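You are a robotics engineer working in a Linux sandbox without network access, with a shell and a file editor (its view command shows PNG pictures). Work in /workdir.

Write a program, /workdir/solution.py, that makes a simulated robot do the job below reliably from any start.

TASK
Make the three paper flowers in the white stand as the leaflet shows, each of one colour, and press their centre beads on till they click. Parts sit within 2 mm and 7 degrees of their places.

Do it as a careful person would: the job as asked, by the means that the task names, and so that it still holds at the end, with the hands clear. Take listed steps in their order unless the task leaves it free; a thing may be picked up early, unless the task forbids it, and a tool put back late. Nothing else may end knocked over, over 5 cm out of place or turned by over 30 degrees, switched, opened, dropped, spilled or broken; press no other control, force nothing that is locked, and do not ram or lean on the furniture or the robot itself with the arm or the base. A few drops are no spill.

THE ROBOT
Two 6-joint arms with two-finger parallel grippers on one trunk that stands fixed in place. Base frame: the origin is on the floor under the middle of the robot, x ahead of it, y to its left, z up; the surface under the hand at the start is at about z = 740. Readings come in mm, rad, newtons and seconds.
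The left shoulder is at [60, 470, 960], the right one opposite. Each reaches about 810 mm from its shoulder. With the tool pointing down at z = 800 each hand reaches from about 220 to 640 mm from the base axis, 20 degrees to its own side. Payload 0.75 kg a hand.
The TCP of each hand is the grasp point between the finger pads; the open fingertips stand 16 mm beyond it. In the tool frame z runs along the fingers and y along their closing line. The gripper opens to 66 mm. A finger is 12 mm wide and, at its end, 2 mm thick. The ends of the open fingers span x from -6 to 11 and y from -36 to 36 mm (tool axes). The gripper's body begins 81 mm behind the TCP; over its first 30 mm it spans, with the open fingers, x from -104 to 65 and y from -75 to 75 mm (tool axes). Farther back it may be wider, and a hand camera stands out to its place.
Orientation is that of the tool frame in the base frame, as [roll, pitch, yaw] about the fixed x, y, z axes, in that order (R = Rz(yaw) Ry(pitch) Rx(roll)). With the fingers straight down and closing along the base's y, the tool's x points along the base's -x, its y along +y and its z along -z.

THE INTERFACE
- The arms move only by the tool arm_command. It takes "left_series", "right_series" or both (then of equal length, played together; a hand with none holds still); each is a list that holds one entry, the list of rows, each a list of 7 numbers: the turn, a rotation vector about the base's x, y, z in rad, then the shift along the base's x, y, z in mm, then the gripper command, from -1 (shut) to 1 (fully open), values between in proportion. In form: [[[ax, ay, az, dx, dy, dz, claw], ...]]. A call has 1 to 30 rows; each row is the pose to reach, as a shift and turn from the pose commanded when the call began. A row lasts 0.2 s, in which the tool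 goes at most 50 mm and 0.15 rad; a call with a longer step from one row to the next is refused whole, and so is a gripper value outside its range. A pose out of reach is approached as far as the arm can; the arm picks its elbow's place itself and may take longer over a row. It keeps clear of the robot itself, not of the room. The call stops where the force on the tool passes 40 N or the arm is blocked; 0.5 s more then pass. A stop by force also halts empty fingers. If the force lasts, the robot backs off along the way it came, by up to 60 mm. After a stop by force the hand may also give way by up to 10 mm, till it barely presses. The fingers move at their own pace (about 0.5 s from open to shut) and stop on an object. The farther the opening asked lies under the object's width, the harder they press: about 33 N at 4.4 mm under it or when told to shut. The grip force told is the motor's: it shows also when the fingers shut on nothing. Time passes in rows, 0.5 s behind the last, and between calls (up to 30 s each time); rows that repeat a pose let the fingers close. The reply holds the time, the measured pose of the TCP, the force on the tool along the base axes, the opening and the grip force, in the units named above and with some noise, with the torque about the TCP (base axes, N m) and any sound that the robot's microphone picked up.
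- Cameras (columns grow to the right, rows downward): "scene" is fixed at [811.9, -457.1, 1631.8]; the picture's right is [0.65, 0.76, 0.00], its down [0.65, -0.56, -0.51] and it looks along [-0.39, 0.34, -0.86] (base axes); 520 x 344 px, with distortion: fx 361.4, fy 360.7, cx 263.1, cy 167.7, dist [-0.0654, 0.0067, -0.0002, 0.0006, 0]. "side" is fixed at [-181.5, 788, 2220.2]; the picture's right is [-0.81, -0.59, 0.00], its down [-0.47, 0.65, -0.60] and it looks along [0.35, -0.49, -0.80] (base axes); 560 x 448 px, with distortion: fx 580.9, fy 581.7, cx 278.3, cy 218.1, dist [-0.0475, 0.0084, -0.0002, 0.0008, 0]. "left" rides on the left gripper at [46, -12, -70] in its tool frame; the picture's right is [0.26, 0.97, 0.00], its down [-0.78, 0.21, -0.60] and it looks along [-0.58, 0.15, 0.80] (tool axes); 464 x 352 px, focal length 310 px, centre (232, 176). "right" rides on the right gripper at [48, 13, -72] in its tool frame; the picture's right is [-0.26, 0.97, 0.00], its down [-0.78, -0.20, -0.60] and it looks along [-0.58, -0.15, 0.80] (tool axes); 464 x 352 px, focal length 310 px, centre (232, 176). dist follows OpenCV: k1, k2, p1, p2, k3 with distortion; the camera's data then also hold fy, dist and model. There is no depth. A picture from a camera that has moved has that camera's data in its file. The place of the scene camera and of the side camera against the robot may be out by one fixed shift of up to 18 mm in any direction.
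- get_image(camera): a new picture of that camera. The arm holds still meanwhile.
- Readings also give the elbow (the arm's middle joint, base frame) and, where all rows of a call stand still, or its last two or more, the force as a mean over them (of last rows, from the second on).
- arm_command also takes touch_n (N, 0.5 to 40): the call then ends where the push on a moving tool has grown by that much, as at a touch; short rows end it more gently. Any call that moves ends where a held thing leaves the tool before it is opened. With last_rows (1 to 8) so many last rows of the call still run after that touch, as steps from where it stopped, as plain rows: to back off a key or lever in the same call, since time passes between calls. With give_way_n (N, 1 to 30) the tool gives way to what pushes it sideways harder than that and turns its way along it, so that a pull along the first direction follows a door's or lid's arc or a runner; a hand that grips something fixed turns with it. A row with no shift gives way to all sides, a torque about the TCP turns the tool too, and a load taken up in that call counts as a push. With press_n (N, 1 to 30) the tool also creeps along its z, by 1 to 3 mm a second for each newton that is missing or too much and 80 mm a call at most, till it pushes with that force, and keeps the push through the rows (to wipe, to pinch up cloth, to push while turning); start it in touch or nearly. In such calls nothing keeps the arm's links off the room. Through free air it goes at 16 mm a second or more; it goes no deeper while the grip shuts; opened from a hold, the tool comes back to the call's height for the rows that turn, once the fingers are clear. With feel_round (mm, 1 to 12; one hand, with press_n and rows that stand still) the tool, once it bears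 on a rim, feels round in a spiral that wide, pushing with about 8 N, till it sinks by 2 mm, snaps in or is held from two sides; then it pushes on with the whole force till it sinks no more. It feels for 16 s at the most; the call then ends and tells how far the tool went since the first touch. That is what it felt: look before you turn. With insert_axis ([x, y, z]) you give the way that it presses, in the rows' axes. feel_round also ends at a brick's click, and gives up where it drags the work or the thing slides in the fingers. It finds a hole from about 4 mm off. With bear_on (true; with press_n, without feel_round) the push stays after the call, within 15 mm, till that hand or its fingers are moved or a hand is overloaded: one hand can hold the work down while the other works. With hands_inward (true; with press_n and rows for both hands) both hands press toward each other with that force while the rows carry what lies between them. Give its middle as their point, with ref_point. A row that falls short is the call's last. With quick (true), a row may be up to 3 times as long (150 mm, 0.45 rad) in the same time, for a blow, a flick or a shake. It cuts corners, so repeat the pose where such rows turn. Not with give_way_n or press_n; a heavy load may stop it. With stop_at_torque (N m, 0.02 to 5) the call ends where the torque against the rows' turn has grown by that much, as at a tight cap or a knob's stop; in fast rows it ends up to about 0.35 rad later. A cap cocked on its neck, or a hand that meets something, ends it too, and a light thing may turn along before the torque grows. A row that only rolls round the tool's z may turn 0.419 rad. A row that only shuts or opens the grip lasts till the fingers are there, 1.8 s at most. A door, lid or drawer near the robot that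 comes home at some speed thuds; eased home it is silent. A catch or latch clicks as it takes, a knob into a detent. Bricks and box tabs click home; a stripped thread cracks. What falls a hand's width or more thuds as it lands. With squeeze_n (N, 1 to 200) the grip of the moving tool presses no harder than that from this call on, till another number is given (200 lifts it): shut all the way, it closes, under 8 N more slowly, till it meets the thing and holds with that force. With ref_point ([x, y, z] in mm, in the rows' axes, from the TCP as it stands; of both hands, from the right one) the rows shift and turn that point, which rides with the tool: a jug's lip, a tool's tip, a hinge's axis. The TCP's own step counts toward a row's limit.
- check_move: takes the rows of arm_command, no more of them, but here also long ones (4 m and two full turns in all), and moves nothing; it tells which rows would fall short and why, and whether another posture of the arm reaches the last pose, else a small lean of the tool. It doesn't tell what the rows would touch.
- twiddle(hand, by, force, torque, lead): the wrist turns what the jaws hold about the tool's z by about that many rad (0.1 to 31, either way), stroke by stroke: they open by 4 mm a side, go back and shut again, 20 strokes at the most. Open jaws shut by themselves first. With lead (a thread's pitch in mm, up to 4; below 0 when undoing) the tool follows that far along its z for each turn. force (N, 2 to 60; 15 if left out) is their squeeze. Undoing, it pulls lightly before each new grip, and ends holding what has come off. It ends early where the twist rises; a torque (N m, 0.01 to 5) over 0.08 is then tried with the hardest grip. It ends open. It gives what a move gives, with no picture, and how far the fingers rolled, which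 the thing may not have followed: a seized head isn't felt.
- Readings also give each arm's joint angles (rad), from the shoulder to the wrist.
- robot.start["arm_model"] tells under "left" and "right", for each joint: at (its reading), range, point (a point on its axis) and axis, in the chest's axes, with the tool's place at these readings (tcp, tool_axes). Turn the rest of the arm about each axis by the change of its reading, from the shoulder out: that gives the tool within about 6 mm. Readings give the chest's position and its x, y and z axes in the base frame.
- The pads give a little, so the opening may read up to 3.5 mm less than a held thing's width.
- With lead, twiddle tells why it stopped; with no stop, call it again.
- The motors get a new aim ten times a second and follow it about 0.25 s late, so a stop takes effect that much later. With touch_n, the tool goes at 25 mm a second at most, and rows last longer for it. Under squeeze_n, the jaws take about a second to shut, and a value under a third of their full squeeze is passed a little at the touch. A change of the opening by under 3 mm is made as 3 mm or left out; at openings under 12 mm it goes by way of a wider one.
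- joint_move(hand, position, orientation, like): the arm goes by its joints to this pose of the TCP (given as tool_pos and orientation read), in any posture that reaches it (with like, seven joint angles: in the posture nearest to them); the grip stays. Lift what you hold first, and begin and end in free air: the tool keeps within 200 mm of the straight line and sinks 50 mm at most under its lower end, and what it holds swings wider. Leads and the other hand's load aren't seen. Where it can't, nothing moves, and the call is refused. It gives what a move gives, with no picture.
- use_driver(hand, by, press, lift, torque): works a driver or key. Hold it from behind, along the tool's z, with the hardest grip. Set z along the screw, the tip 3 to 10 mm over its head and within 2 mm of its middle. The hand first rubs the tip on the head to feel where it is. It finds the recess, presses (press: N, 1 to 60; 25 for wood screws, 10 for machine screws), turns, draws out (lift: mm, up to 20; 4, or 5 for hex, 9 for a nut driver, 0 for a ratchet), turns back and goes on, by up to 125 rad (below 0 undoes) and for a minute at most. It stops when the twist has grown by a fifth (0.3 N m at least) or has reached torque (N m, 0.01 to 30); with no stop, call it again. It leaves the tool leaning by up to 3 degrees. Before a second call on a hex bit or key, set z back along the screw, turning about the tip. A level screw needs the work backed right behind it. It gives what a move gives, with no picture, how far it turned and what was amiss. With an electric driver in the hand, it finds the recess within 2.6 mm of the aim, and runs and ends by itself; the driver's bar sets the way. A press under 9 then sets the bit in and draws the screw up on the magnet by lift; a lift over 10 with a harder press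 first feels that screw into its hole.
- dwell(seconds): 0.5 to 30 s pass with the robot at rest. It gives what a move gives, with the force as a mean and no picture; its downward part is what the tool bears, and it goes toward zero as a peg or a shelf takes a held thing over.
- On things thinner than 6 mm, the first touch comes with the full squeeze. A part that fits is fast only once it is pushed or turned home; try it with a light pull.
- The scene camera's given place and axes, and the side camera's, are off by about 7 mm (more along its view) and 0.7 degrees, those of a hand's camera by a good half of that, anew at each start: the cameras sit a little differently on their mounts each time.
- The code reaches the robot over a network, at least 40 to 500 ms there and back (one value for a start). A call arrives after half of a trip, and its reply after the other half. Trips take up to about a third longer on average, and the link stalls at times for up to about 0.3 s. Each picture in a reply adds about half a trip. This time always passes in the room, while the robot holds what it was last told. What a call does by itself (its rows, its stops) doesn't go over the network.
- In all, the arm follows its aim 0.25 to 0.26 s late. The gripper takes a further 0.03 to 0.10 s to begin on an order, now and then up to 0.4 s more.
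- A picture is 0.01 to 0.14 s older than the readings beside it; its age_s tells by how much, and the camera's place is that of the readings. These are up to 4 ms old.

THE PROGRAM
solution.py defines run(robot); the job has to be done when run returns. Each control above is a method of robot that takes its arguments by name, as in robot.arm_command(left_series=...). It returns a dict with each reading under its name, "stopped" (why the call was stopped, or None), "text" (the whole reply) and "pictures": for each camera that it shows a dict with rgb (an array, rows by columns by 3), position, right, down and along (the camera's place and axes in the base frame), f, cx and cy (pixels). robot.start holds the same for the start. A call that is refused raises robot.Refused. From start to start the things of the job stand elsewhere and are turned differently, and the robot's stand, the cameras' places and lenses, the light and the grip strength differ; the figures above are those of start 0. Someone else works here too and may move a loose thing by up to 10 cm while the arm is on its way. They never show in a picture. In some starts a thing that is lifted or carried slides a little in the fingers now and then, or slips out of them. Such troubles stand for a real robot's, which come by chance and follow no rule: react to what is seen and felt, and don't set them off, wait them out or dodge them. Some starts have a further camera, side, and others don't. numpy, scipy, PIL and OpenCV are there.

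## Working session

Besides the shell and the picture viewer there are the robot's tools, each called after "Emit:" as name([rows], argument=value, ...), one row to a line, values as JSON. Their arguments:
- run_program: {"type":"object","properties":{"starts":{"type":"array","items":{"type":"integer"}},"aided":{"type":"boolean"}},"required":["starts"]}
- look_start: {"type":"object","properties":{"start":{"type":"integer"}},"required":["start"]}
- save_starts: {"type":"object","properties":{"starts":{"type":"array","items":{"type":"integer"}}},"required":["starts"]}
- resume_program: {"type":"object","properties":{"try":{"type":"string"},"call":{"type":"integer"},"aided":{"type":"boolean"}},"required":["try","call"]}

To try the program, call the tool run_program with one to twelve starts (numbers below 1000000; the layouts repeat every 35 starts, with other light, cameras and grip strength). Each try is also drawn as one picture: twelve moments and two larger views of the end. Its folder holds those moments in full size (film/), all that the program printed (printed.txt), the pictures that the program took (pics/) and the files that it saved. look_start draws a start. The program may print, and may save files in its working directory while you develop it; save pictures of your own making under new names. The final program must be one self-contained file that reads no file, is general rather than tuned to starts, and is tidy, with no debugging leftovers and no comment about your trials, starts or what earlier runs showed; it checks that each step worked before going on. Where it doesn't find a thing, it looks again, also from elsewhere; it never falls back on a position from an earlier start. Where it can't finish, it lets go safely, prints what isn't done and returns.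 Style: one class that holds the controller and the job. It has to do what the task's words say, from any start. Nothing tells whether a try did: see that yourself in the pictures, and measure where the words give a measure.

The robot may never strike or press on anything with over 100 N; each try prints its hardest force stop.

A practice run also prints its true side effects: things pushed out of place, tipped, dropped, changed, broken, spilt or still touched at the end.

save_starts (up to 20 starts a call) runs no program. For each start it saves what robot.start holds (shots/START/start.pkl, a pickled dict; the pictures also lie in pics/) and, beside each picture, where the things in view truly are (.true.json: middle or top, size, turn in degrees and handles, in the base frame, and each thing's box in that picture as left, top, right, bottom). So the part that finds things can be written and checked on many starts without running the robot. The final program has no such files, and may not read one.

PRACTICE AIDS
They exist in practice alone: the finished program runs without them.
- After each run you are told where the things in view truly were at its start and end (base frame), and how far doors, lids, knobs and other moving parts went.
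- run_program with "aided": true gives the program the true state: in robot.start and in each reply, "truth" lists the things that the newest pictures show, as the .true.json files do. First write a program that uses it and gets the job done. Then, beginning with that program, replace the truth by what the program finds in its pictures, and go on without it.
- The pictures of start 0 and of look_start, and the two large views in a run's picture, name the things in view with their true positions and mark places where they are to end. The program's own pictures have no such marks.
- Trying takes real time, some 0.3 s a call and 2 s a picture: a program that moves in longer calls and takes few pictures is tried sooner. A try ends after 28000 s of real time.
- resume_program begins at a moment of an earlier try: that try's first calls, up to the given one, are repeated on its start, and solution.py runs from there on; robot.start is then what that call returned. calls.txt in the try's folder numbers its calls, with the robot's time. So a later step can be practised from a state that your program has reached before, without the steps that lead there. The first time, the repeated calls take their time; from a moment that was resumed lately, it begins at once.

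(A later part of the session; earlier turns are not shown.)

```bash
cd /workdir && cat src/h_plan.py
```

```text
    # ------------------------------------------------------------ choosing grasps

    def pose_costs(self, side, poses, opening, obstacles, headroom, slack=0.0, least=0.0, keep=None):
        """How poor tool poses are, for the arm and for the room round the hand; infinite for those that won't do.

        Slack widens the joints' ranges, and least is the gap that the hand needs. With keep, only so many poses
        along the last axis are considered: those that suit the arm best.
        """
        costs = sum(strain(self.joints_for(side, shifted(poses, up * UP)), slack) for up in (0, headroom))
        ends = apply(poses, finger_ends(opening))
        if keep:
            costs[costs > np.sort(costs, -1)[..., :keep].max(-1, keepdims=True)] = np.inf
        able = np.isfinite(costs)
        if able.any():
            gaps = np.minimum(*(self.room(side, shifted(poses[able], up * UP), opening, obstacles, load=False)
                                for up in (0, 20))) - least
            clear = (ends[able][..., 2] - self.floor_under(ends[able])).min(-1) > 0.5 + min(least, 0)
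            costs[able] += np.where(clear & (gaps > 0), 2 * np.exp(-np.abs(gaps) / 4), np.inf)
        return costs

    def take_costs(self, part, pose, slack=0.0, keep=None):
        """The costs of picking a part up from a pose, by hand, grasp and turn."""
        table, obstacles = GRASPS[part.kind], self.obstacles(but=part)
        usable = table.lying == (part.kind in ROUND and pose[2, 2] < 0.5)
        tools = pose @ table.symmetry @ table.poses[usable, None]
        costs = np.full((len(SIDES), len(usable), len(table.symmetry)), np.inf)
        for k, side in enumerate(SIDES):
            costs[k, usable] = self.pose_costs(side, tools, table.gape, obstacles, 40, slack, -10 * slack, keep)
        if table.lying[usable].any():
            costs[:, usable] += np.where(np.abs(tools[..., 2, 1]) < 0.1, 0, np.inf)
        return costs + table.costs[:, None]

    def give_costs(self, side, part, goal, grasps, leans=(0.0,), slack=0.0, keep=None):
        """Tool poses that bring a part to a goal, and their costs, by grasp and then by turn and lean.

        A part that will right itself may be let go leaning about the fingers' closing line.
        """
        shape, table, leans = SHAPES[part.kind], GRASPS[part.kind], np.array(leans)
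        leant = grasps[:, None] @ frame(axes=rotation(1, leans))
        tools = (goal @ table.symmetry[:, None] @ leant[:, None]).reshape(len(grasps), -1, 4, 4)
        carried = tools @ invert(grasps)[:, None]
        shifts = apply(goal, shape.centre) - apply(carried, shape.centre)
        shifts[..., 2] = lowest(shape, goal) - (carried[..., 2, :] @ np.c_[shape.hull, np.ones(len(shape.hull))].T).min(-1)
        tools, opening, obstacles = shifted(tools, shifts), min(table.width + 6, OPEN), self.obstacles(but=part)
        ends = apply(tools, finger_ends(opening))
        lifts = np.maximum((self.floor_under(ends) + 1 - ends[..., 2]).max(-1), 0)
        tools = shifted(tools, lifts[..., None] * UP)
        if part.kind == "bead":
            obstacles = obstacles[length(obstacles[:, :2] - goal[:2, 3]) > SHAPES["small"].radius + 3]
        costs = self.pose_costs(side, tools, opening, obstacles, 35, slack, -40 * slack, keep)
        return tools, costs + lifts / 2 + np.tile((leans / 0.25) ** 2, len(table.symmetry))

    def goal_costs(self, part, goal, leans=(0.0,), keep=None):
        """The cost of bringing a part to a goal, by hand and grasp."""
        return np.array([self.give_costs(side, part, goal, GRASPS[part.kind].poses, leans, keep=keep)[1].min(1) for side in SIDES])

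    def final_costs(self, part, flower):
        """The cost of putting a part in its place, by hand and grasp. A bead goes on only if it was taken upright."""
        costs = self.goal_costs(part, self.release_pose(part.kind, flower))
        return np.where(GRASPS[part.kind].lying & (part.kind == "bead"), np.inf, costs)

    def rests(self, part, lying):
        """Poses at which a part can be put down on the bare table, within reach of both hands or close to one.

        A stem stands only in a free hole.
        """
        shape = SHAPES[part.kind]
        if part.kind == "stem" and not lying:
            return [self.seat("stem", flower) for flower in self.flowers if not self.stem_in(flower, but=part)]
        cells = GRID[::6, ::6].reshape(-1, 2)
        obstacles = self.obstacles(but=part)
        gaps = np.minimum(on_grid(self.plain, cells), (length(cells[:, None] - obstacles[:, :2]) - obstacles[:, 3]).min(1))
        cells, gaps = cells[gaps > shape.radius + 10], gaps[gaps > shape.radius + 10]
        reaches = np.array([length(cells - SHOULDER[side][:2]) for side in SIDES])
        cramped = 3 * np.maximum(shape.radius + 45 - gaps, 0)
        places = []
        for merit, count in ((reaches.max(0), 3 if lying else 8), *((np.abs(reach - 400), 2 if lying else 4) for reach in reaches)):
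            costs = merit + cramped
            for _ in range(min(count, len(cells))):
                places.append(cells[np.argmin(costs)])
                costs = costs + 1000 * (length(cells - places[-1]) < 35)
        if lying:
            turns = [side_axes(part.kind, angle) for angle in np.arange(12) * np.pi / 6]
        else:
            turns = rotation(2, {"card": np.arange(8) * np.pi / 8, "bead": [0]}.get(part.kind, [0, SIXTH / 2]))
        poses = [resting(shape, place, axes, self.floor_under(np.r_[place, 0])) for place in places for axes in turns]
        bodies = [as_balls(part.kind, pose) for pose in poses]
        return [pose for pose, body in zip(poses, bodies) if (on_grid(self.plain, body) > body[:, 3] + 4).all()
                and (length(body[::3, None, :2] - obstacles[:, :2]) - obstacles[:, 3]).min() > 10]

    def detours(self, part, flower, lying):
        """Rests for a part, what it costs to go on from each, and what it costs to go on by them from each grasp."""
        rests = self.rests(part, False) + (self.rests(part, True) if lying else [])
        if not rests:
            return Record(rests=[], onward=[], costs=np.full((len(SIDES), len(GRASPS[part.kind].poses)), np.inf))
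        takes = np.array([self.take_costs(part, rest, keep=3).min(2) for rest in rests])
        gives = np.array([self.goal_costs(part, shifted(rest, DROP * UP), leans_at(part.kind, rest), keep=3) for rest in rests])
        costs = final = self.final_costs(part, flower)
        for _ in range(3):
            onward = (takes + np.minimum(final, costs)).min((1, 2)) + RELAY
            costs = (gives + onward[:, None, None]).min(0)
        return Record(rests=rests, onward=onward, costs=costs)

    def plan(self, part, flower):
        """The hand and grasp with which to take a part to its place, or first to a rest."""
        table, takes = GRASPS[part.kind], self.take_costs(part, part.pose)
        if takes.min() == np.inf:
            takes = self.take_costs(part, part.pose, slack=0.12)
        final = costs = self.final_costs(part, flower)
        detours = None
        for lying in (False, True)[:1 + (part.kind in ROUND and part.pose[2, 2] < 0.5)]:
            if (takes.min(2) + costs).min() > RELAY * (1 + 2 * lying):
                detours = self.detours(part, flower, lying)
                costs = np.minimum(final, detours.costs)
        totals = takes + costs[..., None]
        if totals.min() == np.inf:
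            part.sure = False
            raise RuntimeError(f"no grasp is found for a {part.colour} {NAMES[part.kind]}")
        hand, grasp, turned = np.unravel_index(np.argmin(totals), totals.shape)
        print('plan', part.kind, SIDES[hand], 'cost %.1f' % totals.min(), 'take %.1f' % takes[hand, grasp, turned], 'grasp', grasp, 'relay' if final[hand, grasp] > costs[hand, grasp] else 'direct')  # DEBUG
        return Record(side=SIDES[hand], grasp=table.symmetry[turned] @ table.poses[grasp],
                      detours=detours if final[hand, grasp] > costs[hand, grasp] else None)

    def choose(self, parts, flower):
        """Of some like parts, the one to use for a flower, minding the flowers that still need one."""
        if len(parts) == 1:
            return parts[0]
        flowers = [flower] + [other for other in self.flowers if other is not flower and not self.laid(parts[0].kind, other)]
        takes = [self.take_costs(part, part.pose).min(2) for part in parts]
        finals = [self.final_costs(parts[0], each) for each in flowers[:len(parts)]]
        costs = [[min((take + final).min(), 2 * RELAY + min(take.min(), 50)) for take in takes] for final in finals]
        return parts[linear_sum_assignment(costs * np.linspace(1.2, 1, len(parts))[:, None])[1][0]]

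    def seat(self, kind, flower):
        """Where a part belongs."""
        if kind == "card":
            return shifted(self.stand.pose, -RECESS * UP)
        height, spin, _ = STACK[kind]
        return self.stand.pose @ frame([flower.x, 0, height - flower.depth], rotation(2, spin))

    def release_pose(self, kind, flower):
        """Where a part is let go, to drop into its place."""
        if kind == "stem":
            return shifted(self.seat(kind, flower), (flower.depth - RECESS - ENTRY) * UP)
        return shifted(self.seat(kind, flower), (RECESS + 5.0 if kind == "card" else STACK[kind][2]) * UP)

    def on_pin(self, kind, flower):
        """Where a part lies on a flower's stem as that leans."""
        return shifted(self.seat(kind, flower), flower.lean * STACK[kind][0] / STEM)

    def laid(self, kind, flower):
        """The part that has been put in a place, or None."""
        return next((part for part in self.parts if part.kind == kind and part.placed is (flower or self.stand)), None)

    def laid_under(self, kind, flower):
        """The part that a flower's part of some kind rests on."""
        kinds = list(STACK)
        return self.laid(kinds[kinds.index(kind) - 1], flower)

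    def stem_in(self, flower, but=None):
        """The stem, save one, that stands in a flower's hole, or None."""
        return next((part for part in self.resting_parts(but) if part.kind == "stem" and part.pose[2, 2] > 0.9
                     and length(part.pose[:3, 3] - self.seat("stem", flower)[:3, 3]) < 12), None)

    def pin_top(self, flower):
        return apply(self.seat("stem", flower), STEM * UP) + flower.lean
```

```bash
cd /workdir && cat src/i_skills.py
```

```text
    # ------------------------------------------------------------ handling

    def shut(self, side, squeeze):
        self.set_opening(side, 0)
        self.send(side, [self.arms[side].aim] * 2, squeeze_n=squeeze)

    def grips(self, side):
        """Whether the shut fingers stand as far apart as their part is wide."""
        arm = self.arms[side]
        width = GRASPS[arm.held.part.kind].width
        return max(0.8 * width - 4, 2) < arm.opening < width + 3

    def open_to(self, side, opening):
        """Moves the fingers gently to an opening."""
        arm = self.arms[side]
        self.set_opening(side, opening)
        self.send(side, [arm.aim] * 3, squeeze_n=5)
        if arm.opening < opening - 1.5:
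            print('blocked', opening, arm.opening)  # DEBUG

    def let_go(self, side, pose, gap=12.0):
        """Opens the fingers by a gap and notes the pose that the part should drop into."""
        arm = self.arms[side]
        part, arm.held = arm.held.part, None
        part.pose = pose
        self.open_to(side, min(GRASPS[part.kind].width + gap, OPEN))

    def free_view(self, side, opening):
        """The pixels of a hand's picture that the fingers leave free at an opening."""
        return self.past_fingers(Record(**{**vars(self.arms[side].shot), "opening": opening}))

    def seen_from(self, side, poses, points):
        """Where points would lie in the hand's picture at other poses of the tool."""
        shot = self.arms[side].shot
        return project(shot, apply(shot.tool @ invert(poses), points))

    def check_place(self, part, shot):
        """Corrects a loose part's pose from a close picture, and makes sure that it lies about as expected."""
        shape, before = SHAPES[part.kind], part.pose
        top = find_pin(shot, apply(before, STEM * UP), 6) if part.kind == "stem" and before[2, 2] > 0.5 else None
        if top is not None:
            part.sure, pose = True, frame(top - STEM * UP)
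        else:
            view = self.alone(stalk_view(shot, before) if part.kind == "stem" else shot, part)
            pose, miss = refit(part.kind, part.colour, before, [view], 4)
            agrees = length(apply(pose, shape.hull) - apply(before, shape.hull)).max() < 4
            part.sure, pose = miss < FAIR_MISS[part.kind] + 0.15 * agrees, self.settled(part.kind, pose)
            print('check', part.kind, _p(before), '->', _p(pose), round(float(miss), 3))  # DEBUG
        if part.sure:
            part.pose = pose
        if not part.sure or length(apply(pose, shape.hull) - apply(before, shape.hull)).max() > 9:
            raise RuntimeError(f"the {NAMES[part.kind]} isn't where it was")

    def pick(self, part, plan):
        """Takes a part up, with a last look at it from just above."""
        side, table = plan.side, GRASPS[part.kind]
        arm, tool = self.arms[side], part.pose @ plan.grasp
        body = apply(part.pose, SHAPES[part.kind].hull)
        above = shifted(tool, max(45, body[:, 2].max() + 18 - apply(tool, FINGERTIPS)[2]) * UP)
        opening = OPEN if self.room(side, above[None], OPEN, self.obstacles())[0] > 12 else table.gape
        in_view = (part.kind in ("card", "stem")
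                   or sample(self.free_view(side, opening), self.seen_from(side, above, body)).mean() > 0.6)
        if not in_view:
            self.check_place(part, next(self.views_of(body, 140, 1), arm.shot))
        self.set_opening(side, opening)
        self.travel(side, above)
        if in_view:
            self.check_place(part, self.look(side))
        tool = part.pose @ plan.grasp
        self.set_opening(side, table.gape)
        self.steer(side, shifted(tool, 14 * UP), within=(1.5, 2.0), tries=2, pace=12.0)
        miss = self.steer(side, tool, tries=3, pace=6.0)
        part.sure = False
        if length(miss) > 3:
            raise RuntimeError(f"the fingers don't get round the {NAMES[part.kind]}")
        self.shut(side, table.squeeze)
        off = invert(self.tool_pose(side)) @ tool
        centred = frame(apply(off, FINGERTIPS) * [1, 0, 1], turn(turn_between(frame(), off) * [0, 1, 0])) @ frame(-FINGERTIPS)
        arm.held = Record(part=part, pose=centred @ invert(plan.grasp), detours=plan.detours, tries=0)
        print('shut', part.kind, side, arm.opening, 'miss', miss.round(1), _p(tool))  # DEBUG
        if not self.grips(side):
            self.let_go(side, part.pose)
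            raise RuntimeError(f"the fingers missed the {NAMES[part.kind]}")
        self.rise(side, 45 if part.kind == "stem" else 35, pace=6.0)
        self.fit_load(self.look(side))

    def past_load(self, shot):
        """The picture without what the hand holds."""
        held = self.arms[shot.side].held
        if not held:
            return shot
        shape = SHAPES[held.part.kind]
        return without(shot, apply(shot.tool @ held.pose, shape.hull + 1.5 * np.sign(shape.hull - shape.centre)))

    def fit_load(self, shot):
        """Finds how the part lies in the hand; returns whether the picture showed that well."""
        held = self.arms[shot.side].held
        part, pose = held.part, shot.tool @ held.pose
        if not self.grips(shot.side):
            raise RuntimeError(f"the {NAMES[part.kind]} has slipped from the fingers")
        if part.kind == "stem":
            seen = find_held_stem(shot, pose) if held.pose[0, 2] > 0.3 else None
            print('load stem', None if seen is None else ((seen - pose)[:3, 3].round(1), np.degrees(turn_between(pose, seen)).round(1)), shot.opening)  # DEBUG
            held.pose = held.pose if seen is None else invert(shot.tool) @ seen
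            return seen is not None
        view = self.alone(shot, part)
        if shown(view, SHAPES[part.kind], pose) < 0.15:
            print('load hidden')  # DEBUG
            return False
        pose, miss = refit(part.kind, part.colour, pose, [view])
        print('load', part.kind, 'moved', (pose - shot.tool @ held.pose)[:3, 3].round(1), 'turn', np.degrees(turn_between(shot.tool @ held.pose, pose)).round(1), 'miss %.3f shown %.2f' % (miss, shown(view, SHAPES[part.kind], pose)), shot.opening)  # DEBUG
        if miss < FAIR_MISS[part.kind] + 0.1:
            held.pose = invert(shot.tool) @ pose
        return miss < FAIR_MISS[part.kind]

    def peek(self, side, pose, points, other=None):
        """A picture of some points past the hand's load, from near a pose, with little behind the load that looks like it.

        Given another picture, it is taken from a different direction than that one.
        """
        arm = self.arms[side]
        beside = self.past_load(arm.shot).clear
        shifts = np.concatenate([ring(radius, lift, count=16) for radius in range(0, 121, 8) for lift in (0, 15, 35)])
        free = grow(np.pad(beside, 1), -9)[1:-1, 1:-1]
        shifts = shifts[sample(free, self.seen_from(side, shifted(pose, shifts), points)).all(-1)]
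        poses, eye = shifted(pose, shifts), arm.model.mount[:3, 3]
        ways = unit(points.mean(0) - apply(poses, eye))
        costs = length(shifts) / 50 + 3 * length(ways[:, :2]) + 0.3 * strain(self.joints_for(side, poses), 0.1)
        for part in self.lookalikes(arm.held.part):
            pixels = self.seen_from(side, poses, as_balls(part.kind, part.pose)[:, :3])
            costs += np.minimum(0.15 * sample(grow(arm.shot.clear & ~beside, 6), pixels).sum(-1), 1.5)
        if other:
            costs -= 9 * np.minimum(length(ways - unit(points.mean(0) - other.pose[:3, 3])), 0.45)
        obstacles = self.obstacles()
        for k in np.argsort(costs)[:np.isfinite(costs).sum()]:
            if self.room(side, poses[k:k + 1], arm.opening, obstacles)[0] > 6:
                self.travel(side, poses[k])
                return self.look(side)
        return None

    def sight(self, side, pose, finder, guess, reach):
        """Finds a hole or a pin past the hand's load, and checks the load too; None if there is no view of it."""
        shot = None
        for _ in range(3):
            shot = self.peek(side, pose, guess + ring(reach, 0), shot)
            if shot is None:
                return None
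            self.fit_load(shot)
            spot = finder(self.past_load(shot), guess, reach)
            if spot is not None:
                print('sight', (spot - guess).round(1))  # DEBUG
                return spot
        self.stand.sure = False
        raise RuntimeError("the stand isn't where it was")

    def tool_for(self, side, kind, flower):
        """The tool's pose in the frame of the held part's place, chosen anew if the part has turned in the fingers."""
        held = self.arms[side].held
        goal = self.release_pose(kind, flower)
        tools, costs = self.give_costs(side, held.part, goal, invert(held.pose)[None], slack=0.06)
        costs = costs[0] + 0.1 * length(self.joints_for(side, tools[0]) - self.arms[side].joints)
        if costs.min() == np.inf:
            held.tries = TRIES_PER_GRASP
            raise RuntimeError(f"the {NAMES[kind]} sits badly in the fingers")
        return shifted(tools[0, np.argmin(costs)], -goal[:3, 3])

    def line_up(self, side, flower, finder, guess, reach, height):
        """Finds a hole or pin from a height over it; returns it and the tool's pose with the held part's foot there."""
        kind = self.arms[side].held.part.kind
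        for _ in range(2):
            planned = self.tool_for(side, kind, flower)
            guess = self.sight(side, shifted(planned, guess + height * UP), finder, guess, reach)
            if guess is None:
                raise RuntimeError(f"there is no view past the {NAMES[kind]}")
            tool = self.tool_for(side, kind, flower)
            if length(turn_between(planned, tool)) < 0.12:
                break
        return guess, shifted(tool, guess)

    def upright_at(self, side, spot):
        """The tool's pose, turned as little as can be, with the held part upright and its foot at a spot."""
        grasp = self.arms[side].held.pose
        axes = (self.tool_pose(side) @ grasp)[:3, :3]
        return frame(spot, turn(np.cross(axes[:, 2], UP)) @ axes) @ invert(grasp)

    def post_watcher(self, side, hole, tried):
        """Brings the other hand, if it can, to where it sees the held stem over a hole from a side not yet tried."""
        watcher, arm, tool = OTHER[side], self.arms[side], self.tool_pose(side)
        busy = arm_balls(side, arm.joints)
        obstacles = np.r_[self.obstacles(), busy, busy + [0, 0, 60, 0]]
        poses, costs = map(np.concatenate, zip(*(
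            self.viewpoints(watcher, hole + np.outer([0, 25, 50], UP), distance, SIDEWAYS, obstacles) for distance in (200, 260, 320))))
        ways = (hole - apply(poses, self.arms[watcher].model.mount[:3, 3])) * [1, 1, 0]
        costs += length(ways) / 100 + 8 * (unit(ways) @ unit(np.cross(tool[:3, 1], UP))) ** 2
        for part in self.lookalikes(arm.held.part):
            if part.kind == "stem" and length((part.pose[:3, 3] - hole)[:2]) < 2.5 * PITCH:
                costs += 2 * (np.abs(np.cross(unit(ways), part.pose[:3, 3] - hole)[:, 2]) < 20)
        for way in tried:
            costs += 4 * (unit(ways) @ way > 0.97)
        if not len(costs):
            return False
        tried.append(unit(ways)[np.argmin(costs)])
        print('watcher', _p(poses[np.argmin(costs)]), costs.min().round(1), ways[np.argmin(costs)].round())  # DEBUG
        self.set_opening(watcher, OPEN)
        self.travel(watcher, poses[np.argmin(costs)], alone=False)
        return True

    def watch_stem(self, side, hole):
        """Corrects the held stem's swing, which its own hand can't see; returns whether the other hand's picture showed it."""
        held, tool, shot = self.arms[side].held, self.tool_pose(side), self.look(OTHER[side])
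        pose = tool @ held.pose
        seen = find_card_hole(without(shot, apply(pose, rings((4.5, 0), (4.5, 60)))), hole, 7, 0.27)
        if seen is None:
            return False
        shot.pose = shifted(shot.pose, hole - seen)
        way = unit(np.cross(tool[:3, 1], UP))
        swing = find_swing(shot, pose, way)
        print('watch', (seen - hole).round(1), way.round(2), (pose[:3, 3] - hole).round(1))  # DEBUG
        if swing is not None:
            held.pose = invert(tool) @ frame(pose[:3, 3] + swing * way, turn(np.cross(way, UP) * swing / SHOULDER_Z) @ pose[:3, :3])
        return swing is not None

    def lower(self, side, tool, heights, contact):
        """Brings the held part down in exact steps toward a pose of the tool; under a height it may be touching.

        It gives up where the part is held up. Returns by how much the tool is still too high.
        """
        foot = self.arms[side].held.pose[:3, 3]
        for height in heights:
            if height > contact:
                self.steer(side, shifted(tool, height * UP), foot, (0.55, 1.3))
            else:
                self.glide(side, shifted(tool, height * UP), foot, force=np.zeros(3))
            place = apply(self.tool_pose(side), foot) - apply(tool, foot)
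            print('  lowered', round(height, 1), (place - height * UP).round(1))  # DEBUG
            if height <= contact and place[2] > height + 3.5:
                break
        return place[2] - heights[-1]

    def jiggle(self, side):
        """Circles and bobs the hand a little, so that a part that bears on a hole's rim finds the hole."""
        aim = self.arms[side].aim
        circle = np.r_[ring(2.5, 0, count=4), ring(4.5, 0, count=6)]
        self.send(side, [shifted(aim, shift + rise * UP) for shift in circle for rise in (4, 4, -3, -3)] + [aim])

    def went_in(self, side, left):
        """Whether the held part came down freely, without being pushed up or over in the fingers."""
        held, shot = self.arms[side].held, self.look(side)
        before = held.pose
        if not self.fit_load(shot):
            held.pose = before
        change = shot.tool @ held.pose @ invert(before) @ invert(shot.tool)
        middle = apply(shot.tool @ before, SHAPES[held.part.kind].centre)
        return left + (apply(change, middle) - middle)[2] < 3 and change[2, 2] > 0.985

    def nudge(self, spot, shift):
        """Bears lightly on a spot of a flat thing with shut fingertips, and draws it along by a small shift."""
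        corner, obstacles = np.array([-1.4, 0, 16]), self.obstacles()
        tilts = np.radians(np.repeat([20, 30, 40, 50], 24))
        poses = frame(spot, leaning(np.tile(np.arange(24) * np.pi / 12, 4), tilts)) @ frame(-corner)
        costs = np.array([self.pose_costs(side, shifted(poses, 6 * UP), 0, obstacles, 20) + tilts + 1.5 * arm.parked
                          + 0.1 * length(self.joints_for(side, poses) - arm.joints) for side, arm in self.arms.items()])
        if costs.min() == np.inf:
            raise RuntimeError("the fingertips don't reach the spot")
        hand, best = np.unravel_index(np.argmin(costs), costs.shape)
        side, pose = SIDES[hand], poses[best]
        self.set_opening(side, 0)
        self.travel(side, shifted(pose, 14 * UP))
        self.steer(side, shifted(pose, 4 * UP), corner, (2.0, 1.5), 2)
        self.glide(side, pose, corner, 3.0, force=-NUDGE * UP)
        start = self.tool_pose(side)
        for drag in (0.4, 0.7, 1.0):
            self.glide(side, shifted(start, shift), corner, 1.5, force=NUDGE * (drag * unit(shift) - UP))
            gone = apply(self.tool_pose(side), corner) - apply(start, corner)
            print('nudge', side, shift.round(1), drag, gone.round(1), (apply(start, corner) - spot).round(1))  # DEBUG
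            if gone @ unit(shift) > length(shift) - 0.7:
                break
        self.glide(side, self.tool_pose(side), corner, force=-0.5 * NUDGE * UP)
        self.glide(side, shifted(self.tool_pose(side), 10 * UP), corner, 4.0, force=np.zeros(3))

    def take_hold(self, part, pose, goal):
        """Grips a part where it lies on its pin, so that it can be brought to a goal; returns the hand."""
        table, obstacles = TWISTS[part.kind], self.obstacles()
        obstacles = obstacles[length(obstacles[:, :2] - pose[:2, 3]) > SHAPES["large"].radius + 4]
        grasps = table.symmetry @ table.poses[:, None]
        costs = np.array([sum(self.pose_costs(side, end @ grasps, table.gape, obstacles, 35) for end in (pose, goal))
                          + table.costs[:, None] + 0.1 * length(self.joints_for(side, pose @ grasps) - arm.joints)
                          + 1.5 * arm.parked for side, arm in self.arms.items()])
        if costs.min() == np.inf:
            raise RuntimeError(f"no grasp is found to turn the {NAMES[part.kind]}")
        hand, *best = np.unravel_index(np.argmin(costs), costs.shape)
        side, grasp = SIDES[hand], grasps[tuple(best)]
        self.set_opening(side, max(table.gape, 45))
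        self.travel(side, shifted(pose @ grasp, 40 * UP))
        shot, tip = self.look(side), apply(pose, (STEM - STACK[part.kind][0]) * UP)
        if part.kind == "bead":
            pose = fit(SHAPES["bead"], ["brown"], pose, [shot], (3, 1e-3, 1e-4, 1e-4), (3, 1.5, 0, 0))[0]
        elif (top := find_pin(shot, tip, 5)) is not None:
            pose = shifted(pose, top - tip)
        self.set_opening(side, table.gape)
        for height, within in ((15, (1.0, 2.0)), (8, (0.7, 1.5)), (0, (1.0, 0.9))):
            miss = self.steer(side, shifted(pose @ grasp, height * UP), within=within, tries=3, pace=5.0)
        print('take hold', part.kind, side, miss.round(1))  # DEBUG
        self.shut(side, table.squeeze)
        self.arms[side].held = Record(part=part, pose=invert(self.tool_pose(side)) @ pose)
        return side

    def put_down(self, side, flower):
        """Sets the held part down on the bare table, at the rest from which it gets on best."""
        held = self.arms[side].held
        part, best = held.part, Record(cost=np.inf)
        for detours in ([held.detours] if held.detours else []) + [None]:
            detours = detours or self.detours(part, flower, part.kind in ROUND)
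            for rest, onward in zip(detours.rests, np.minimum(detours.onward, 50)):
                tools, costs = self.give_costs(side, part, shifted(rest, DROP * UP), invert(held.pose)[None],
                                               leans_at(part.kind, rest), 0.02, 8)
                if costs.min() + onward < best.cost:
                    best = Record(cost=costs.min() + onward, rest=rest, tool=tools[0, np.argmin(costs)])
            if best.cost < np.inf:
                break
        else:
            raise RuntimeError(f"there is no room to put the {NAMES[part.kind]} down")
        print('put down', _p(best.rest), _p(best.tool), round(best.cost, 1))  # DEBUG
        for each in self.flowers:
            if np.allclose(best.rest, self.seat("stem", each)):
                self.plant(side, each)
                part.sure = True
                return
        self.travel(side, shifted(best.tool, 16 * UP))
        self.steer(side, shifted(best.tool, 5 * UP), within=(3.0, 1.5), tries=2)
        self.steer(side, best.tool, within=(3.0, 1.0), tries=2, pace=3.0)
        self.let_go(side, best.rest)
        part.sure = part.kind not in ROUND
        self.rise(side, 35)

    def back_off(self):
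        """After a mishap: lifts the working hand clear, and finds out whether it still holds its part."""
        for side, arm in self.arms.items():
            if arm.parked or not self.overview:
                continue
            if self.tool_pose(side)[2, 3] < 940:
                self.rise(side, 35)
            if arm.held:
                self.shut(side, GRASPS[arm.held.part.kind].squeeze)
            if arm.held and not self.grips(side):
                part, place = arm.held.part, apply(self.tool_pose(side) @ arm.held.pose, SHAPES[arm.held.part.kind].centre)
                print(f"A {NAMES[part.kind]} has left the hand.")
                self.let_go(side, None)
                part.sure, part.last = False, np.r_[place[:2], self.floor_under(place) + 8]
```

```bash
cd /workdir && cat src/j_job.py src/z_run.py; cat dev/rec.py dev/full.py dev/mk.sh
```

```text
    # ------------------------------------------------------------ the steps

    def lay_card(self, side, _):
        """Drops the card into the stand's recess, which two of its holes tell the place of."""
        hover = shifted(self.tool_for(side, "card", None), self.stand.pose[:3, 3] + 18 * UP)
        holes = {}
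        for x in (-PITCH, PITCH, 0.0):
            hole = self.sight(side, hover, find_hole, apply(self.stand.pose, [x, 0, -RECESS]), 8) if len(holes) < 2 else None
            if hole is not None:
                holes[x] = hole
        if len(holes) < 2:
            raise RuntimeError("there is no view past the card")
        low, high = sorted(holes)
        along = holes[high] - holes[low]
        if abs(length(along) - (high - low)) > 2.5:
            self.stand.sure = False
            raise RuntimeError("the stand's holes don't agree")
        middle = (holes[low] + holes[high] - (low + high) * unit(along)) / 2
        self.move_stand(frame(middle + RECESS * UP, rotation(2, heading(along))))
        self.travel(side, shifted(self.tool_for(side, "card", None), self.stand.pose[:3, 3] + 18 * UP))
        self.fit_load(self.look(side))
        tool = shifted(self.tool_for(side, "card", None), self.release_pose("card", None)[:3, 3])
        self.lower(side, tool, (5, 0), -1)
        self.let_go(side, self.seat("card", None), 6)
        self.rise(side, 20)

    def settle_card(self, *_):
        """Looks at the card in the stand, and draws each of its ends into the recess if it lies on the rim."""
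        ends = box_corners((-87, 87), [0], [RECESS])
        for left in range(5, -1, -1):
            for shot in self.views_of(apply(self.stand.pose, box_corners(np.linspace(-105, 105, 9), (-34, 34), [0])), 230):
                rim = find_rim(shot, self.stand.pose)
                if rim is not None:
                    break
            else:
                self.stand.sure = False
                raise RuntimeError("the stand isn't where it was")
            seat = shifted(rim, -RECESS * UP)
            card, miss = fit(SHAPES["card"], ["green"], seat, [shot], (5, 0.01, 1e-4, 0.05), (4, 2, 0, 0))
            self.move_stand(frame(on_level(shot, project(shot, rim[:3, 3]), STAND_Z), rim[:3, :3]))
            offsets = apply(invert(seat) @ card, ends) - ends
            print('card seat', offsets.round(1).tolist(), round(float(miss), 3), 'rim z', rim[2, 3].round(1))  # DEBUG
            if miss > FAIR_MISS["card"] or length(offsets).max() > 14:
                return False
            if np.abs(offsets).max() < (0.85 if left > 3 else 1.1) or not left:
                return length(offsets).max() < 2
            worst = np.argmax(length(offsets))
            shift = -self.stand.pose[:3, :3] @ offsets[worst]
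            self.nudge(apply(self.seat("card", None), ends[worst] + offsets[worst] + UP), shift + 0.4 * unit(shift))

    def plant(self, side, flower):
        """Stands a stem in its hole, while the other hand watches its foot."""
        hole, tool = self.line_up(side, flower, find_card_hole, apply(self.stand.pose, [flower.x, 0, -RECESS]), 5, 16)
        self.travel(side, shifted(tool, 16 * UP))
        foot, tried, watched = self.arms[side].held.pose[:3, 3], [], False
        for guess in (0, 3, -3, 6, -6):
            for _ in range(2):
                posted = watched or (len(tried) < 4 and self.post_watcher(side, hole, tried))
                self.fit_load(self.look(side))
                watched = posted and self.watch_stem(side, hole)
                if watched or not posted:
                    break
            tool = self.upright_at(side, hole + (0 if watched else guess) * unit(np.cross(tool[:3, 1], UP)))
            left = self.lower(side, tool, (9, 5.5, 1, -4.5), RECESS)
            if left > 1.8:
                self.jiggle(side)
                left = self.lower(side, tool, [-4.5], RECESS)
            if self.went_in(side, left) and self.went_in(side, self.lower(side, tool, (-9, -ENTRY), RECESS)):
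                self.let_go(side, self.seat("stem", flower))
                self.rise(side, 65)
                return
            print('peck missed')  # DEBUG
            self.glide(side, shifted(tool, 16 * UP), foot, 5.0, force=np.zeros(3))
        raise RuntimeError("the stem missed its hole")

    def find_tip(self, shot, flower):
        """Notes how a flower's stem leans; returns whether the picture shows the tip of its pin."""
        top = find_pin(shot, self.pin_top(flower), 9)
        if top is not None:
            flower.lean = flower.lean + top - self.pin_top(flower)
        print('lean', flower.colour, None if top is None else flower.lean.round(1))  # DEBUG
        return top is not None

    def check_stem(self, _, flower):
        """Whether a stem's pin is seen over its hole."""
        flower.lean = np.zeros(3)
        return any(self.find_tip(shot, flower) for shot in self.close_views(self.pin_top(flower)))

    def over_pin(self, side, flower):
        """Leads the held part onto the tip of a flower's pin; returns the tool's pose with the part's foot at the tip."""
        held, nominal = self.arms[side].held, self.pin_top(flower) - flower.lean
        height = max(self.pin_top(each)[2] for each in self.flowers) - nominal[2] + 10
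        top, tool = self.line_up(side, flower, find_pin, self.pin_top(flower), 8, height)
        flower.lean, under = top - nominal, self.laid_under(held.part.kind, flower)
        if under.kind != "stem":
            seat = self.on_pin(under.kind, flower)
            pose, plainness = find_spin(self.past_load(self.arms[side].shot), under.kind, seat)
            if plainness > 0.45 and abs(turn_between(seat, pose)[2]) > 1.4 * ASKEW:
                under.sure = False
                raise RuntimeError(f"the {NAMES[under.kind]} has turned")
        self.travel(side, shifted(tool, 13 * UP))
        self.lower(side, tool, (7, 4), 0)
        if held.part.kind != "bead":
            shot = self.look(side)
            seen = find_pin_under(shot, shot.tool @ held.pose, SHAPES[held.part.kind].hub, top)
            flower.lean, tool = seen - nominal, shifted(tool, seen - top)
        if not self.went_in(side, self.lower(side, tool, (2, 0, -2, -4.5), 0)):
            raise RuntimeError(f"the {NAMES[held.part.kind]} missed the pin")
        return tool

    def pin_shows(self, side, flower):
        """Whether the pin's top is seen in or over the held part's hub."""
        shot = self.look(side)
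        pose = shot.tool @ self.arms[side].held.pose
        return find_pin(shot, apply(pose, apply(invert(pose), self.pin_top(flower)) * UP), 4) is not None

    @staticmethod
    def right_up(flower):
        """Notes that a leaning pin is being brought back near its place; returns the shift that does so."""
        shift = -flower.lean * max(1 - 1.5 / max(length(flower.lean), 1e-6), 0)
        flower.lean = flower.lean + shift
        return shift

    def thread(self, side, flower):
        """Threads a collar or a cup onto a flower's pin."""
        kind = self.arms[side].held.part.kind
        tool = shifted(self.over_pin(side, flower), self.right_up(flower))
        depth = self.pin_top(flower)[2] - self.release_pose(kind, flower)[2, 3]
        self.lower(side, tool, np.linspace(-4.5, -depth, int(depth / 7) + 2)[1:], 0)
        if not self.pin_shows(side, flower):
            raise RuntimeError(f"the {NAMES[kind]} isn't on the pin")
        self.leave_petals(side, flower)

    def leave_petals(self, side, flower):
        kind = self.arms[side].held.part.kind
        self.let_go(side, self.on_pin(kind, flower), TWISTS[kind].gape - TWISTS[kind].width)
        self.rise(side, 7, 3.5)
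        self.rise(side, self.pin_top(flower)[2] + 22 - apply(self.tool_pose(side), FINGERTIPS)[2])

    def check_petals(self, part, flower):
        """Whether a cup or collar is seen uppermost on its pin. One that is askew is turned, and looked at again."""
        for shot in self.close_views(self.pin_top(flower)):
            pose = find_petals(shot, part.kind, part.colour, self.on_pin(part.kind, flower)) if self.find_tip(shot, flower) else None
            if pose is not None:
                break
        else:
            return False
        goal = frame(pose[:3, 3] + UP, self.seat(part.kind, flower)[:3, :3])
        if abs(turn_between(pose, goal)[2]) < ASKEW:
            return True
        side = self.take_hold(part, pose, goal)
        grasp = self.arms[side].held.pose
        try:
            self.glide(side, frame(apply(self.tool_pose(side) @ grasp, UP), goal[:3, :3]) @ invert(grasp), grasp[:3, 3], force=np.zeros(3))
        finally:
            self.leave_petals(side, flower)
        raise RuntimeError(f"the {NAMES[part.kind]} lay askew")

    def press(self, side, spot):
        """Bears down on a spot with the held bead, harder and harder till it clicks, and eases off again.

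        The commands lead the soft joints by what they give under each force.
        """
        arm, foot = self.arms[side], self.arms[side].held.pose[:3, 3]
        self.shut(side, 200)
        start, aims = arm.aim, [arm.aim]
        for force in range(3, 34, 3):
            start = shifted(start, 0.9 * (spot - apply(self.tool_pose(side), foot)) * [1, 1, 0])
            aims.append(forward(side, inverse(side, start) + give_under(side, arm.joints, foot, -force * UP)))
            self.send(side, aims[-1:] * 2)
            print('press', force, arm.held.part.clicked, (apply(self.tool_pose(side), foot) - spot).round(1), arm.opening)  # DEBUG
            if arm.held.part.clicked:
                break
        self.send(side, aims[::-1])
        print('eased', (apply(self.tool_pose(side), foot) - spot).round(1))  # DEBUG

    def fasten(self, side, flower, spin=0.0):
        """Presses the held bead home unless it has clicked, and leaves the flower upright, turned by an angle."""
        held, seat = self.arms[side].held, self.on_pin("bead", flower)
        try:
            if not held.part.clicked:
                self.press(side, seat[:3, 3])
            for angle in (spin, 0.0):
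                pose = self.tool_pose(side) @ held.pose
                goal = frame([*seat[:2, 3], pose[2, 3]], rotation(2, angle) @ pose[:3, :3])
                if angle or length(goal[:3, 3] - pose[:3, 3]) > 1:
                    self.glide(side, goal @ invert(held.pose), held.pose[:3, 3], 3.0, force=np.zeros(3))
            print('upright', (self.tool_pose(side) @ held.pose - seat)[:3, 3].round(1))  # DEBUG
        finally:
            self.leave_bead(side, flower)

    def leave_bead(self, side, flower):
        """Lets go of a bead and backs out of the small cup, with the fingers narrowed so that they can't wedge in it."""
        table, seat = TWISTS["bead"], self.on_pin("large", flower)
        self.let_go(side, self.on_pin("bead", flower), table.gape - table.width)
        for _ in range(3):
            self.rise(side, 7, 3.5)
            self.open_to(side, max(self.arms[side].opening - 3.2, table.width + 1))
            self.rise(side, 7, 3.5)
            bloom = find_bloom(self.look(side), flower.colour, seat)
            if bloom is None or bloom[2, 3] < seat[2, 3] + 4.5:
                break
            self.glide(side, shifted(self.tool_pose(side), (seat - bloom)[:3, 3] + UP), pace=3.5, force=np.zeros(3))
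            self.open_to(side, table.gape)
        self.rise(side, 22)
        self.open_to(side, 50)

    def cap(self, side, flower):
        """Puts a bead on a flower's pin and presses it till it clicks."""
        tool = shifted(self.over_pin(side, flower), self.right_up(flower))
        self.lower(side, tool, [STACK["bead"][0] - STEM], 0)
        self.fasten(side, flower)

    def check_bead(self, part, flower):
        """Whether a bead is seen on its flower. One that hasn't clicked, or a flower that isn't straight, is seen to."""
        seat = self.seat("bead", flower)
        for shot in self.close_views(self.pin_top(flower)):
            pose, miss = fit(SHAPES["bead"], ["brown"], self.on_pin("bead", flower), [shot], (5, 1e-3, 1e-4, 1e-4), (8, 4, 2, 0, 0))
            print('bead', flower.colour, (pose - seat)[:3, 3].round(1), 'miss %.2f' % miss, part.clicked)  # DEBUG
            if miss < FAIR_MISS["bead"]:
                flower.lean = (pose - seat)[:3, 3] * [1, 1, 0]
                bloom = find_bloom(shot, flower.colour, self.on_pin("large", flower))
                if bloom is not None:
                    break
        else:
            return False
        small, plainness = find_spin(shot, "small", self.on_pin("small", flower))
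        spins = [turn_between(cup, seat)[2] for cup in [bloom, small][:1 + (plainness > 0.3)]]
        print('spins', np.degrees(spins).round(1), plainness.round(2))  # DEBUG
        spin = np.mean(spins) if np.abs(spins).max() > ASKEW and abs(np.mean(spins)) > ASKEW / 2 else 0.0
        if length(flower.lean) > ASLANT:
            self.locate_stand()
            flower.lean = (pose - self.seat("bead", flower))[:3, 3] * [1, 1, 0]
        if part.clicked and not spin and length(flower.lean) < ASLANT:
            return True
        side = self.take_hold(part, pose, pose @ frame(axes=rotation(2, spin)))
        flower.lean = np.zeros(3)
        self.fasten(side, flower, spin)
        raise RuntimeError(f"the {flower.colour} flower wasn't straight and fast")

    def confirm(self, part, flower):
        """Makes sure that a part is in its place; if it isn't, the part under it is in doubt too."""
        check = {"card": self.settle_card, "stem": self.check_stem, "bead": self.check_bead}.get(part.kind, self.check_petals)
        part.sure = check(part, flower)
        if part.sure:
            return
        if flower and self.locate_stand():
            raise RuntimeError("the stand has moved")
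        if flower and part.kind != "stem":
            self.laid_under(part.kind, flower).sure = False
        part.last, part.pose, part.placed, part.clicked = part.pose[:3, 3] * [1, 1, 0] + STAND_Z * UP, None, None, False
        raise RuntimeError(f"the {NAMES[part.kind]} isn't in its place")

    def advance(self, kind, flower):
        """Does the next thing toward putting one part in its place."""
        side = next((side for side, arm in self.arms.items() if arm.held), None)
        parts = [part for part in self.parts if part.kind == kind and not part.placed
                 and (kind not in CUPS or part.colour == flower.colour)]
        if kind == "stem" and self.stem_in(flower):
            self.stem_in(flower).placed = flower
        laid = self.laid(kind, flower)
        if not self.stand.sure:
            self.locate_stand()
        elif side:
            self.deliver(side, flower, not laid and any(part is self.arms[side].held.part for part in parts))
        elif laid:
            self.confirm(laid, flower)
        else:
            known = [part for part in parts if part.pose is not None]
            part = self.choose(known, flower) if known else parts[0]
            if part.sure:
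                self.pick(part, self.plan(part, flower))
            else:
                self.locate(part)

    def deliver(self, side, flower, due):
        """Puts the held part in its place if it is due there and held fit for that; else puts it down."""
        held = self.arms[side].held
        held.tries += 1
        if held.detours or held.tries > TRIES_PER_GRASP or not due:
            self.put_down(side, flower)
            return
        try:
            {"card": self.lay_card, "stem": self.plant, "bead": self.cap}.get(held.part.kind, self.thread)(side, flower)
        finally:
            if not self.arms[side].held:
                held.part.placed = flower or self.stand

    def attempt(self, action, *arguments):
        """Runs an action, after getting over the last mishap; returns whether it went without one."""
        try:
            if self.troubled:
                self.back_off()
                self.troubled = False
            action(*arguments)
        except (RuntimeError, self.robot.Refused) as trouble:
            print(f"Trouble: {trouble}.")
            self.troubled = True
        return not self.troubled

    def open_steps(self):
        parts = [self.laid(step.kind, step.flower) for step in self.steps]
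        return [step for step, part in zip(self.steps, parts) if not (part and part.sure)]

    def follow_leaflet(self):
        """Always works on the first step that is still open. A flower that can't be finished is left as it is."""
        while True:
            stuck = [step.flower for step in self.open_steps() if step.patience <= 0]
            step = next((step for step in self.open_steps() if all(flower and flower is not step.flower for flower in stuck)), None)
            if step is None:
                return
            step.patience -= 0.2 if self.attempt(self.advance, step.kind, step.flower) else 1

    def withdraw(self):
        """Puts down what a hand still holds and takes both hands away."""
        for side, arm in self.arms.items():
            if arm.held:
                self.put_down(side, self.flowers[-1])
            if not arm.parked:
                self.park(side)

    def work(self):
        """Makes the flowers, and looks each of them over once more at the end."""
        if self.stand.sure or any(self.attempt(self.survey) for _ in range(3)):
            self.follow_leaflet()
            for part in self.parts:
                part.sure &= part.kind != "bead"
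            self.follow_leaflet()
        any(self.attempt(self.withdraw) for _ in range(4))
        for step in self.open_steps():
            print(f"Not done: the {NAMES[step.kind]}" + (f" of the {step.flower.colour} flower." if step.flower else "."))
        if not self.open_steps():
            print("The three flowers are made.")


def run(robot):
    Florist(robot).work()

import pickle as _pickle, time as _time, sys as _sys, traceback as _tb
np.set_printoptions(suppress=True,linewidth=200)
_LIMIT=1650
class _Rec:
    def __init__(s,r,first=0): s._r=r; s.start=r.start; s.Refused=r.Refused; s.log=[]; s.notes=[]; s.shots=[]; s.marks={}; s.t0=_time.time(); s.first=first
    def n(s): return s.first+len(s.log)
    def __getattr__(s,n):
        f=getattr(s._r,n)
        def g(**k):
            try: r=f(**k)
            except s.Refused as e: s.log.append((n,k,str(e))); print('REFUSED',n,e); raise
            s.log.append((n,k,{a:b for a,b in r.items() if a!='pictures'}))
            if n!='get_image':
                for l in r['text'].split('\n'):
                    if l.strip() and not l.startswith(('left_','right_','chest','clock','taken','truth')) and 'allow a turn' not in l: print('  [%d]'%s.n(),l[:160])
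            return r
        return g
def _light(s): return Record(**{**{k:v for k,v in vars(s).items() if k!='logs'},'image':s.image.astype(np.float16),'masks':{}})
def _snapshot(F):
    d=dict(F.__dict__); d['robot']=None; d['overview']=[1]; d['reply']=None; d['plain']=None
    keep={h:a.shot for h,a in F.arms.items()}
    for a in F.arms.values(): a.shot=a.shot and _light(a.shot)
    b=_pickle.dumps(d)
    for h,a in F.arms.items(): a.shot=keep[h]
    return b
def _restore(folder,call):
    F=Florist.__new__(Florist); base=_pickle.load(open(folder+'/base.pkl','rb')); F.__dict__=_pickle.loads(_pickle.load(open(folder+'/marks.pkl','rb'))[call]); F.overview,F.plain=base
    for s in F.overview+[a.shot for a in F.arms.values()]: s.image=s.image.astype(np.float32)
    return F
def _resume(robot,folder,call):
    F=_restore('/workdir/runs/'+folder,call); F.robot=_Rec(robot,call); F.take_readings(robot.start); return F
def _save(F):
    r=F.robot
    _pickle.dump(([_light(s) for s in F.overview],F.plain),open('base.pkl','wb')); r.marks['end']=_snapshot(F); _pickle.dump(r.marks,open('marks.pkl','wb'))
    _pickle.dump(r.shots,open('shots.pkl','wb')); _pickle.dump((None,r.log,r.notes),open('log.pkl','wb'))
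    print('calls',r.n(),'pics',len(r.shots),'clock',F.reply['clock'],'real s',round(_time.time()-r.t0),'cpu',round(_time.process_time()))
def _p(T):
    return '%s tilt %.1f az %.0f yaw %.1f'%(T[:3,3].round(1).tolist(),np.degrees(np.arccos(np.clip(abs(T[2,2]),0,1))),np.degrees(heading(T[:,2])),np.degrees(heading(T[:,0])))
_look=Florist.look
def _look2(self,side):
    s=_look(self,side); r=self.robot; s.call=r.n(); h=self.arms[side].held
    im=cv2.imencode('.png',np.clip(s.image*self.arms[side].white+.5,0,255).astype(np.uint8))[1]
    r.shots.append(Record(**{**vars(s),'image':im,'white':self.arms[side].white,'clear':np.packbits(s.clear),'masks':{},'held':h and (h.part.kind,h.part.colour,h.pose.copy()),'by':_sys._getframe(1).f_code.co_name}))
    print('   pic %d call %d %s %s'%(len(r.shots)-1,s.call,side,r.shots[-1].by)) if r.shots[-1].by!='look_round' else None
    return s
Florist.look=_look2
_advance=Florist.advance
def _advance2(self,kind,flower):
    if self.reply['clock']>_LIMIT: raise TimeoutError('dev limit')
    r=self.robot; r.marks[r.n()]=_snapshot(self); print('== call %d t %.0f %s %s'%(r.n(),self.reply['clock'],kind,flower and flower.colour))
    return _advance(self,kind,flower)
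Florist.advance=_advance2
_glide=Florist.glide
def _glide2(self,side,goal,point=FINGERTIPS,pace=8.0,rest=1,force=None):
    a=self.arms[side]; j0=a.joints; aim0=a.aim; m0=apply(self.tool_pose(side),point)-apply(goal,point); _glide(self,side,goal,point,pace,rest,force)
    self.robot.notes.append(dict(call=self.robot.n(),side=side,m0=m0,m1=apply(self.tool_pose(side),point)-apply(goal,point),rest=rest,force=force,j0=j0,j1=a.joints,aim0=aim0,aim=a.aim,goal=goal,point=point))
Florist.glide=_glide2
def _work(F):
    """runs the job with the printout in a file, and shows only its essentials"""
    out=_sys.stdout; _sys.stdout=open('trace.txt','w',buffering=1)
    try: F.work()
    except Exception: _tb.print_exc(file=_sys.stdout)
    finally:
        _save(F); _sys.stdout.close(); _sys.stdout=out
        L=open('trace.txt').read().split('\n'); T=[l[:110] for l in L if l.startswith(('Trouble','A ','The three','calls','Traceback'))]+[l for l in L if l.startswith('Not done')][:1]
        print('\n'.join(T[-5:]))
def run(robot):
    _work(Florist(_Rec(robot)))
#!/bin/bash
cd /workdir; cat src/[a-y]*.py dev/rec.py "$@" > solution.py; python3 -m py_compile solution.py
```

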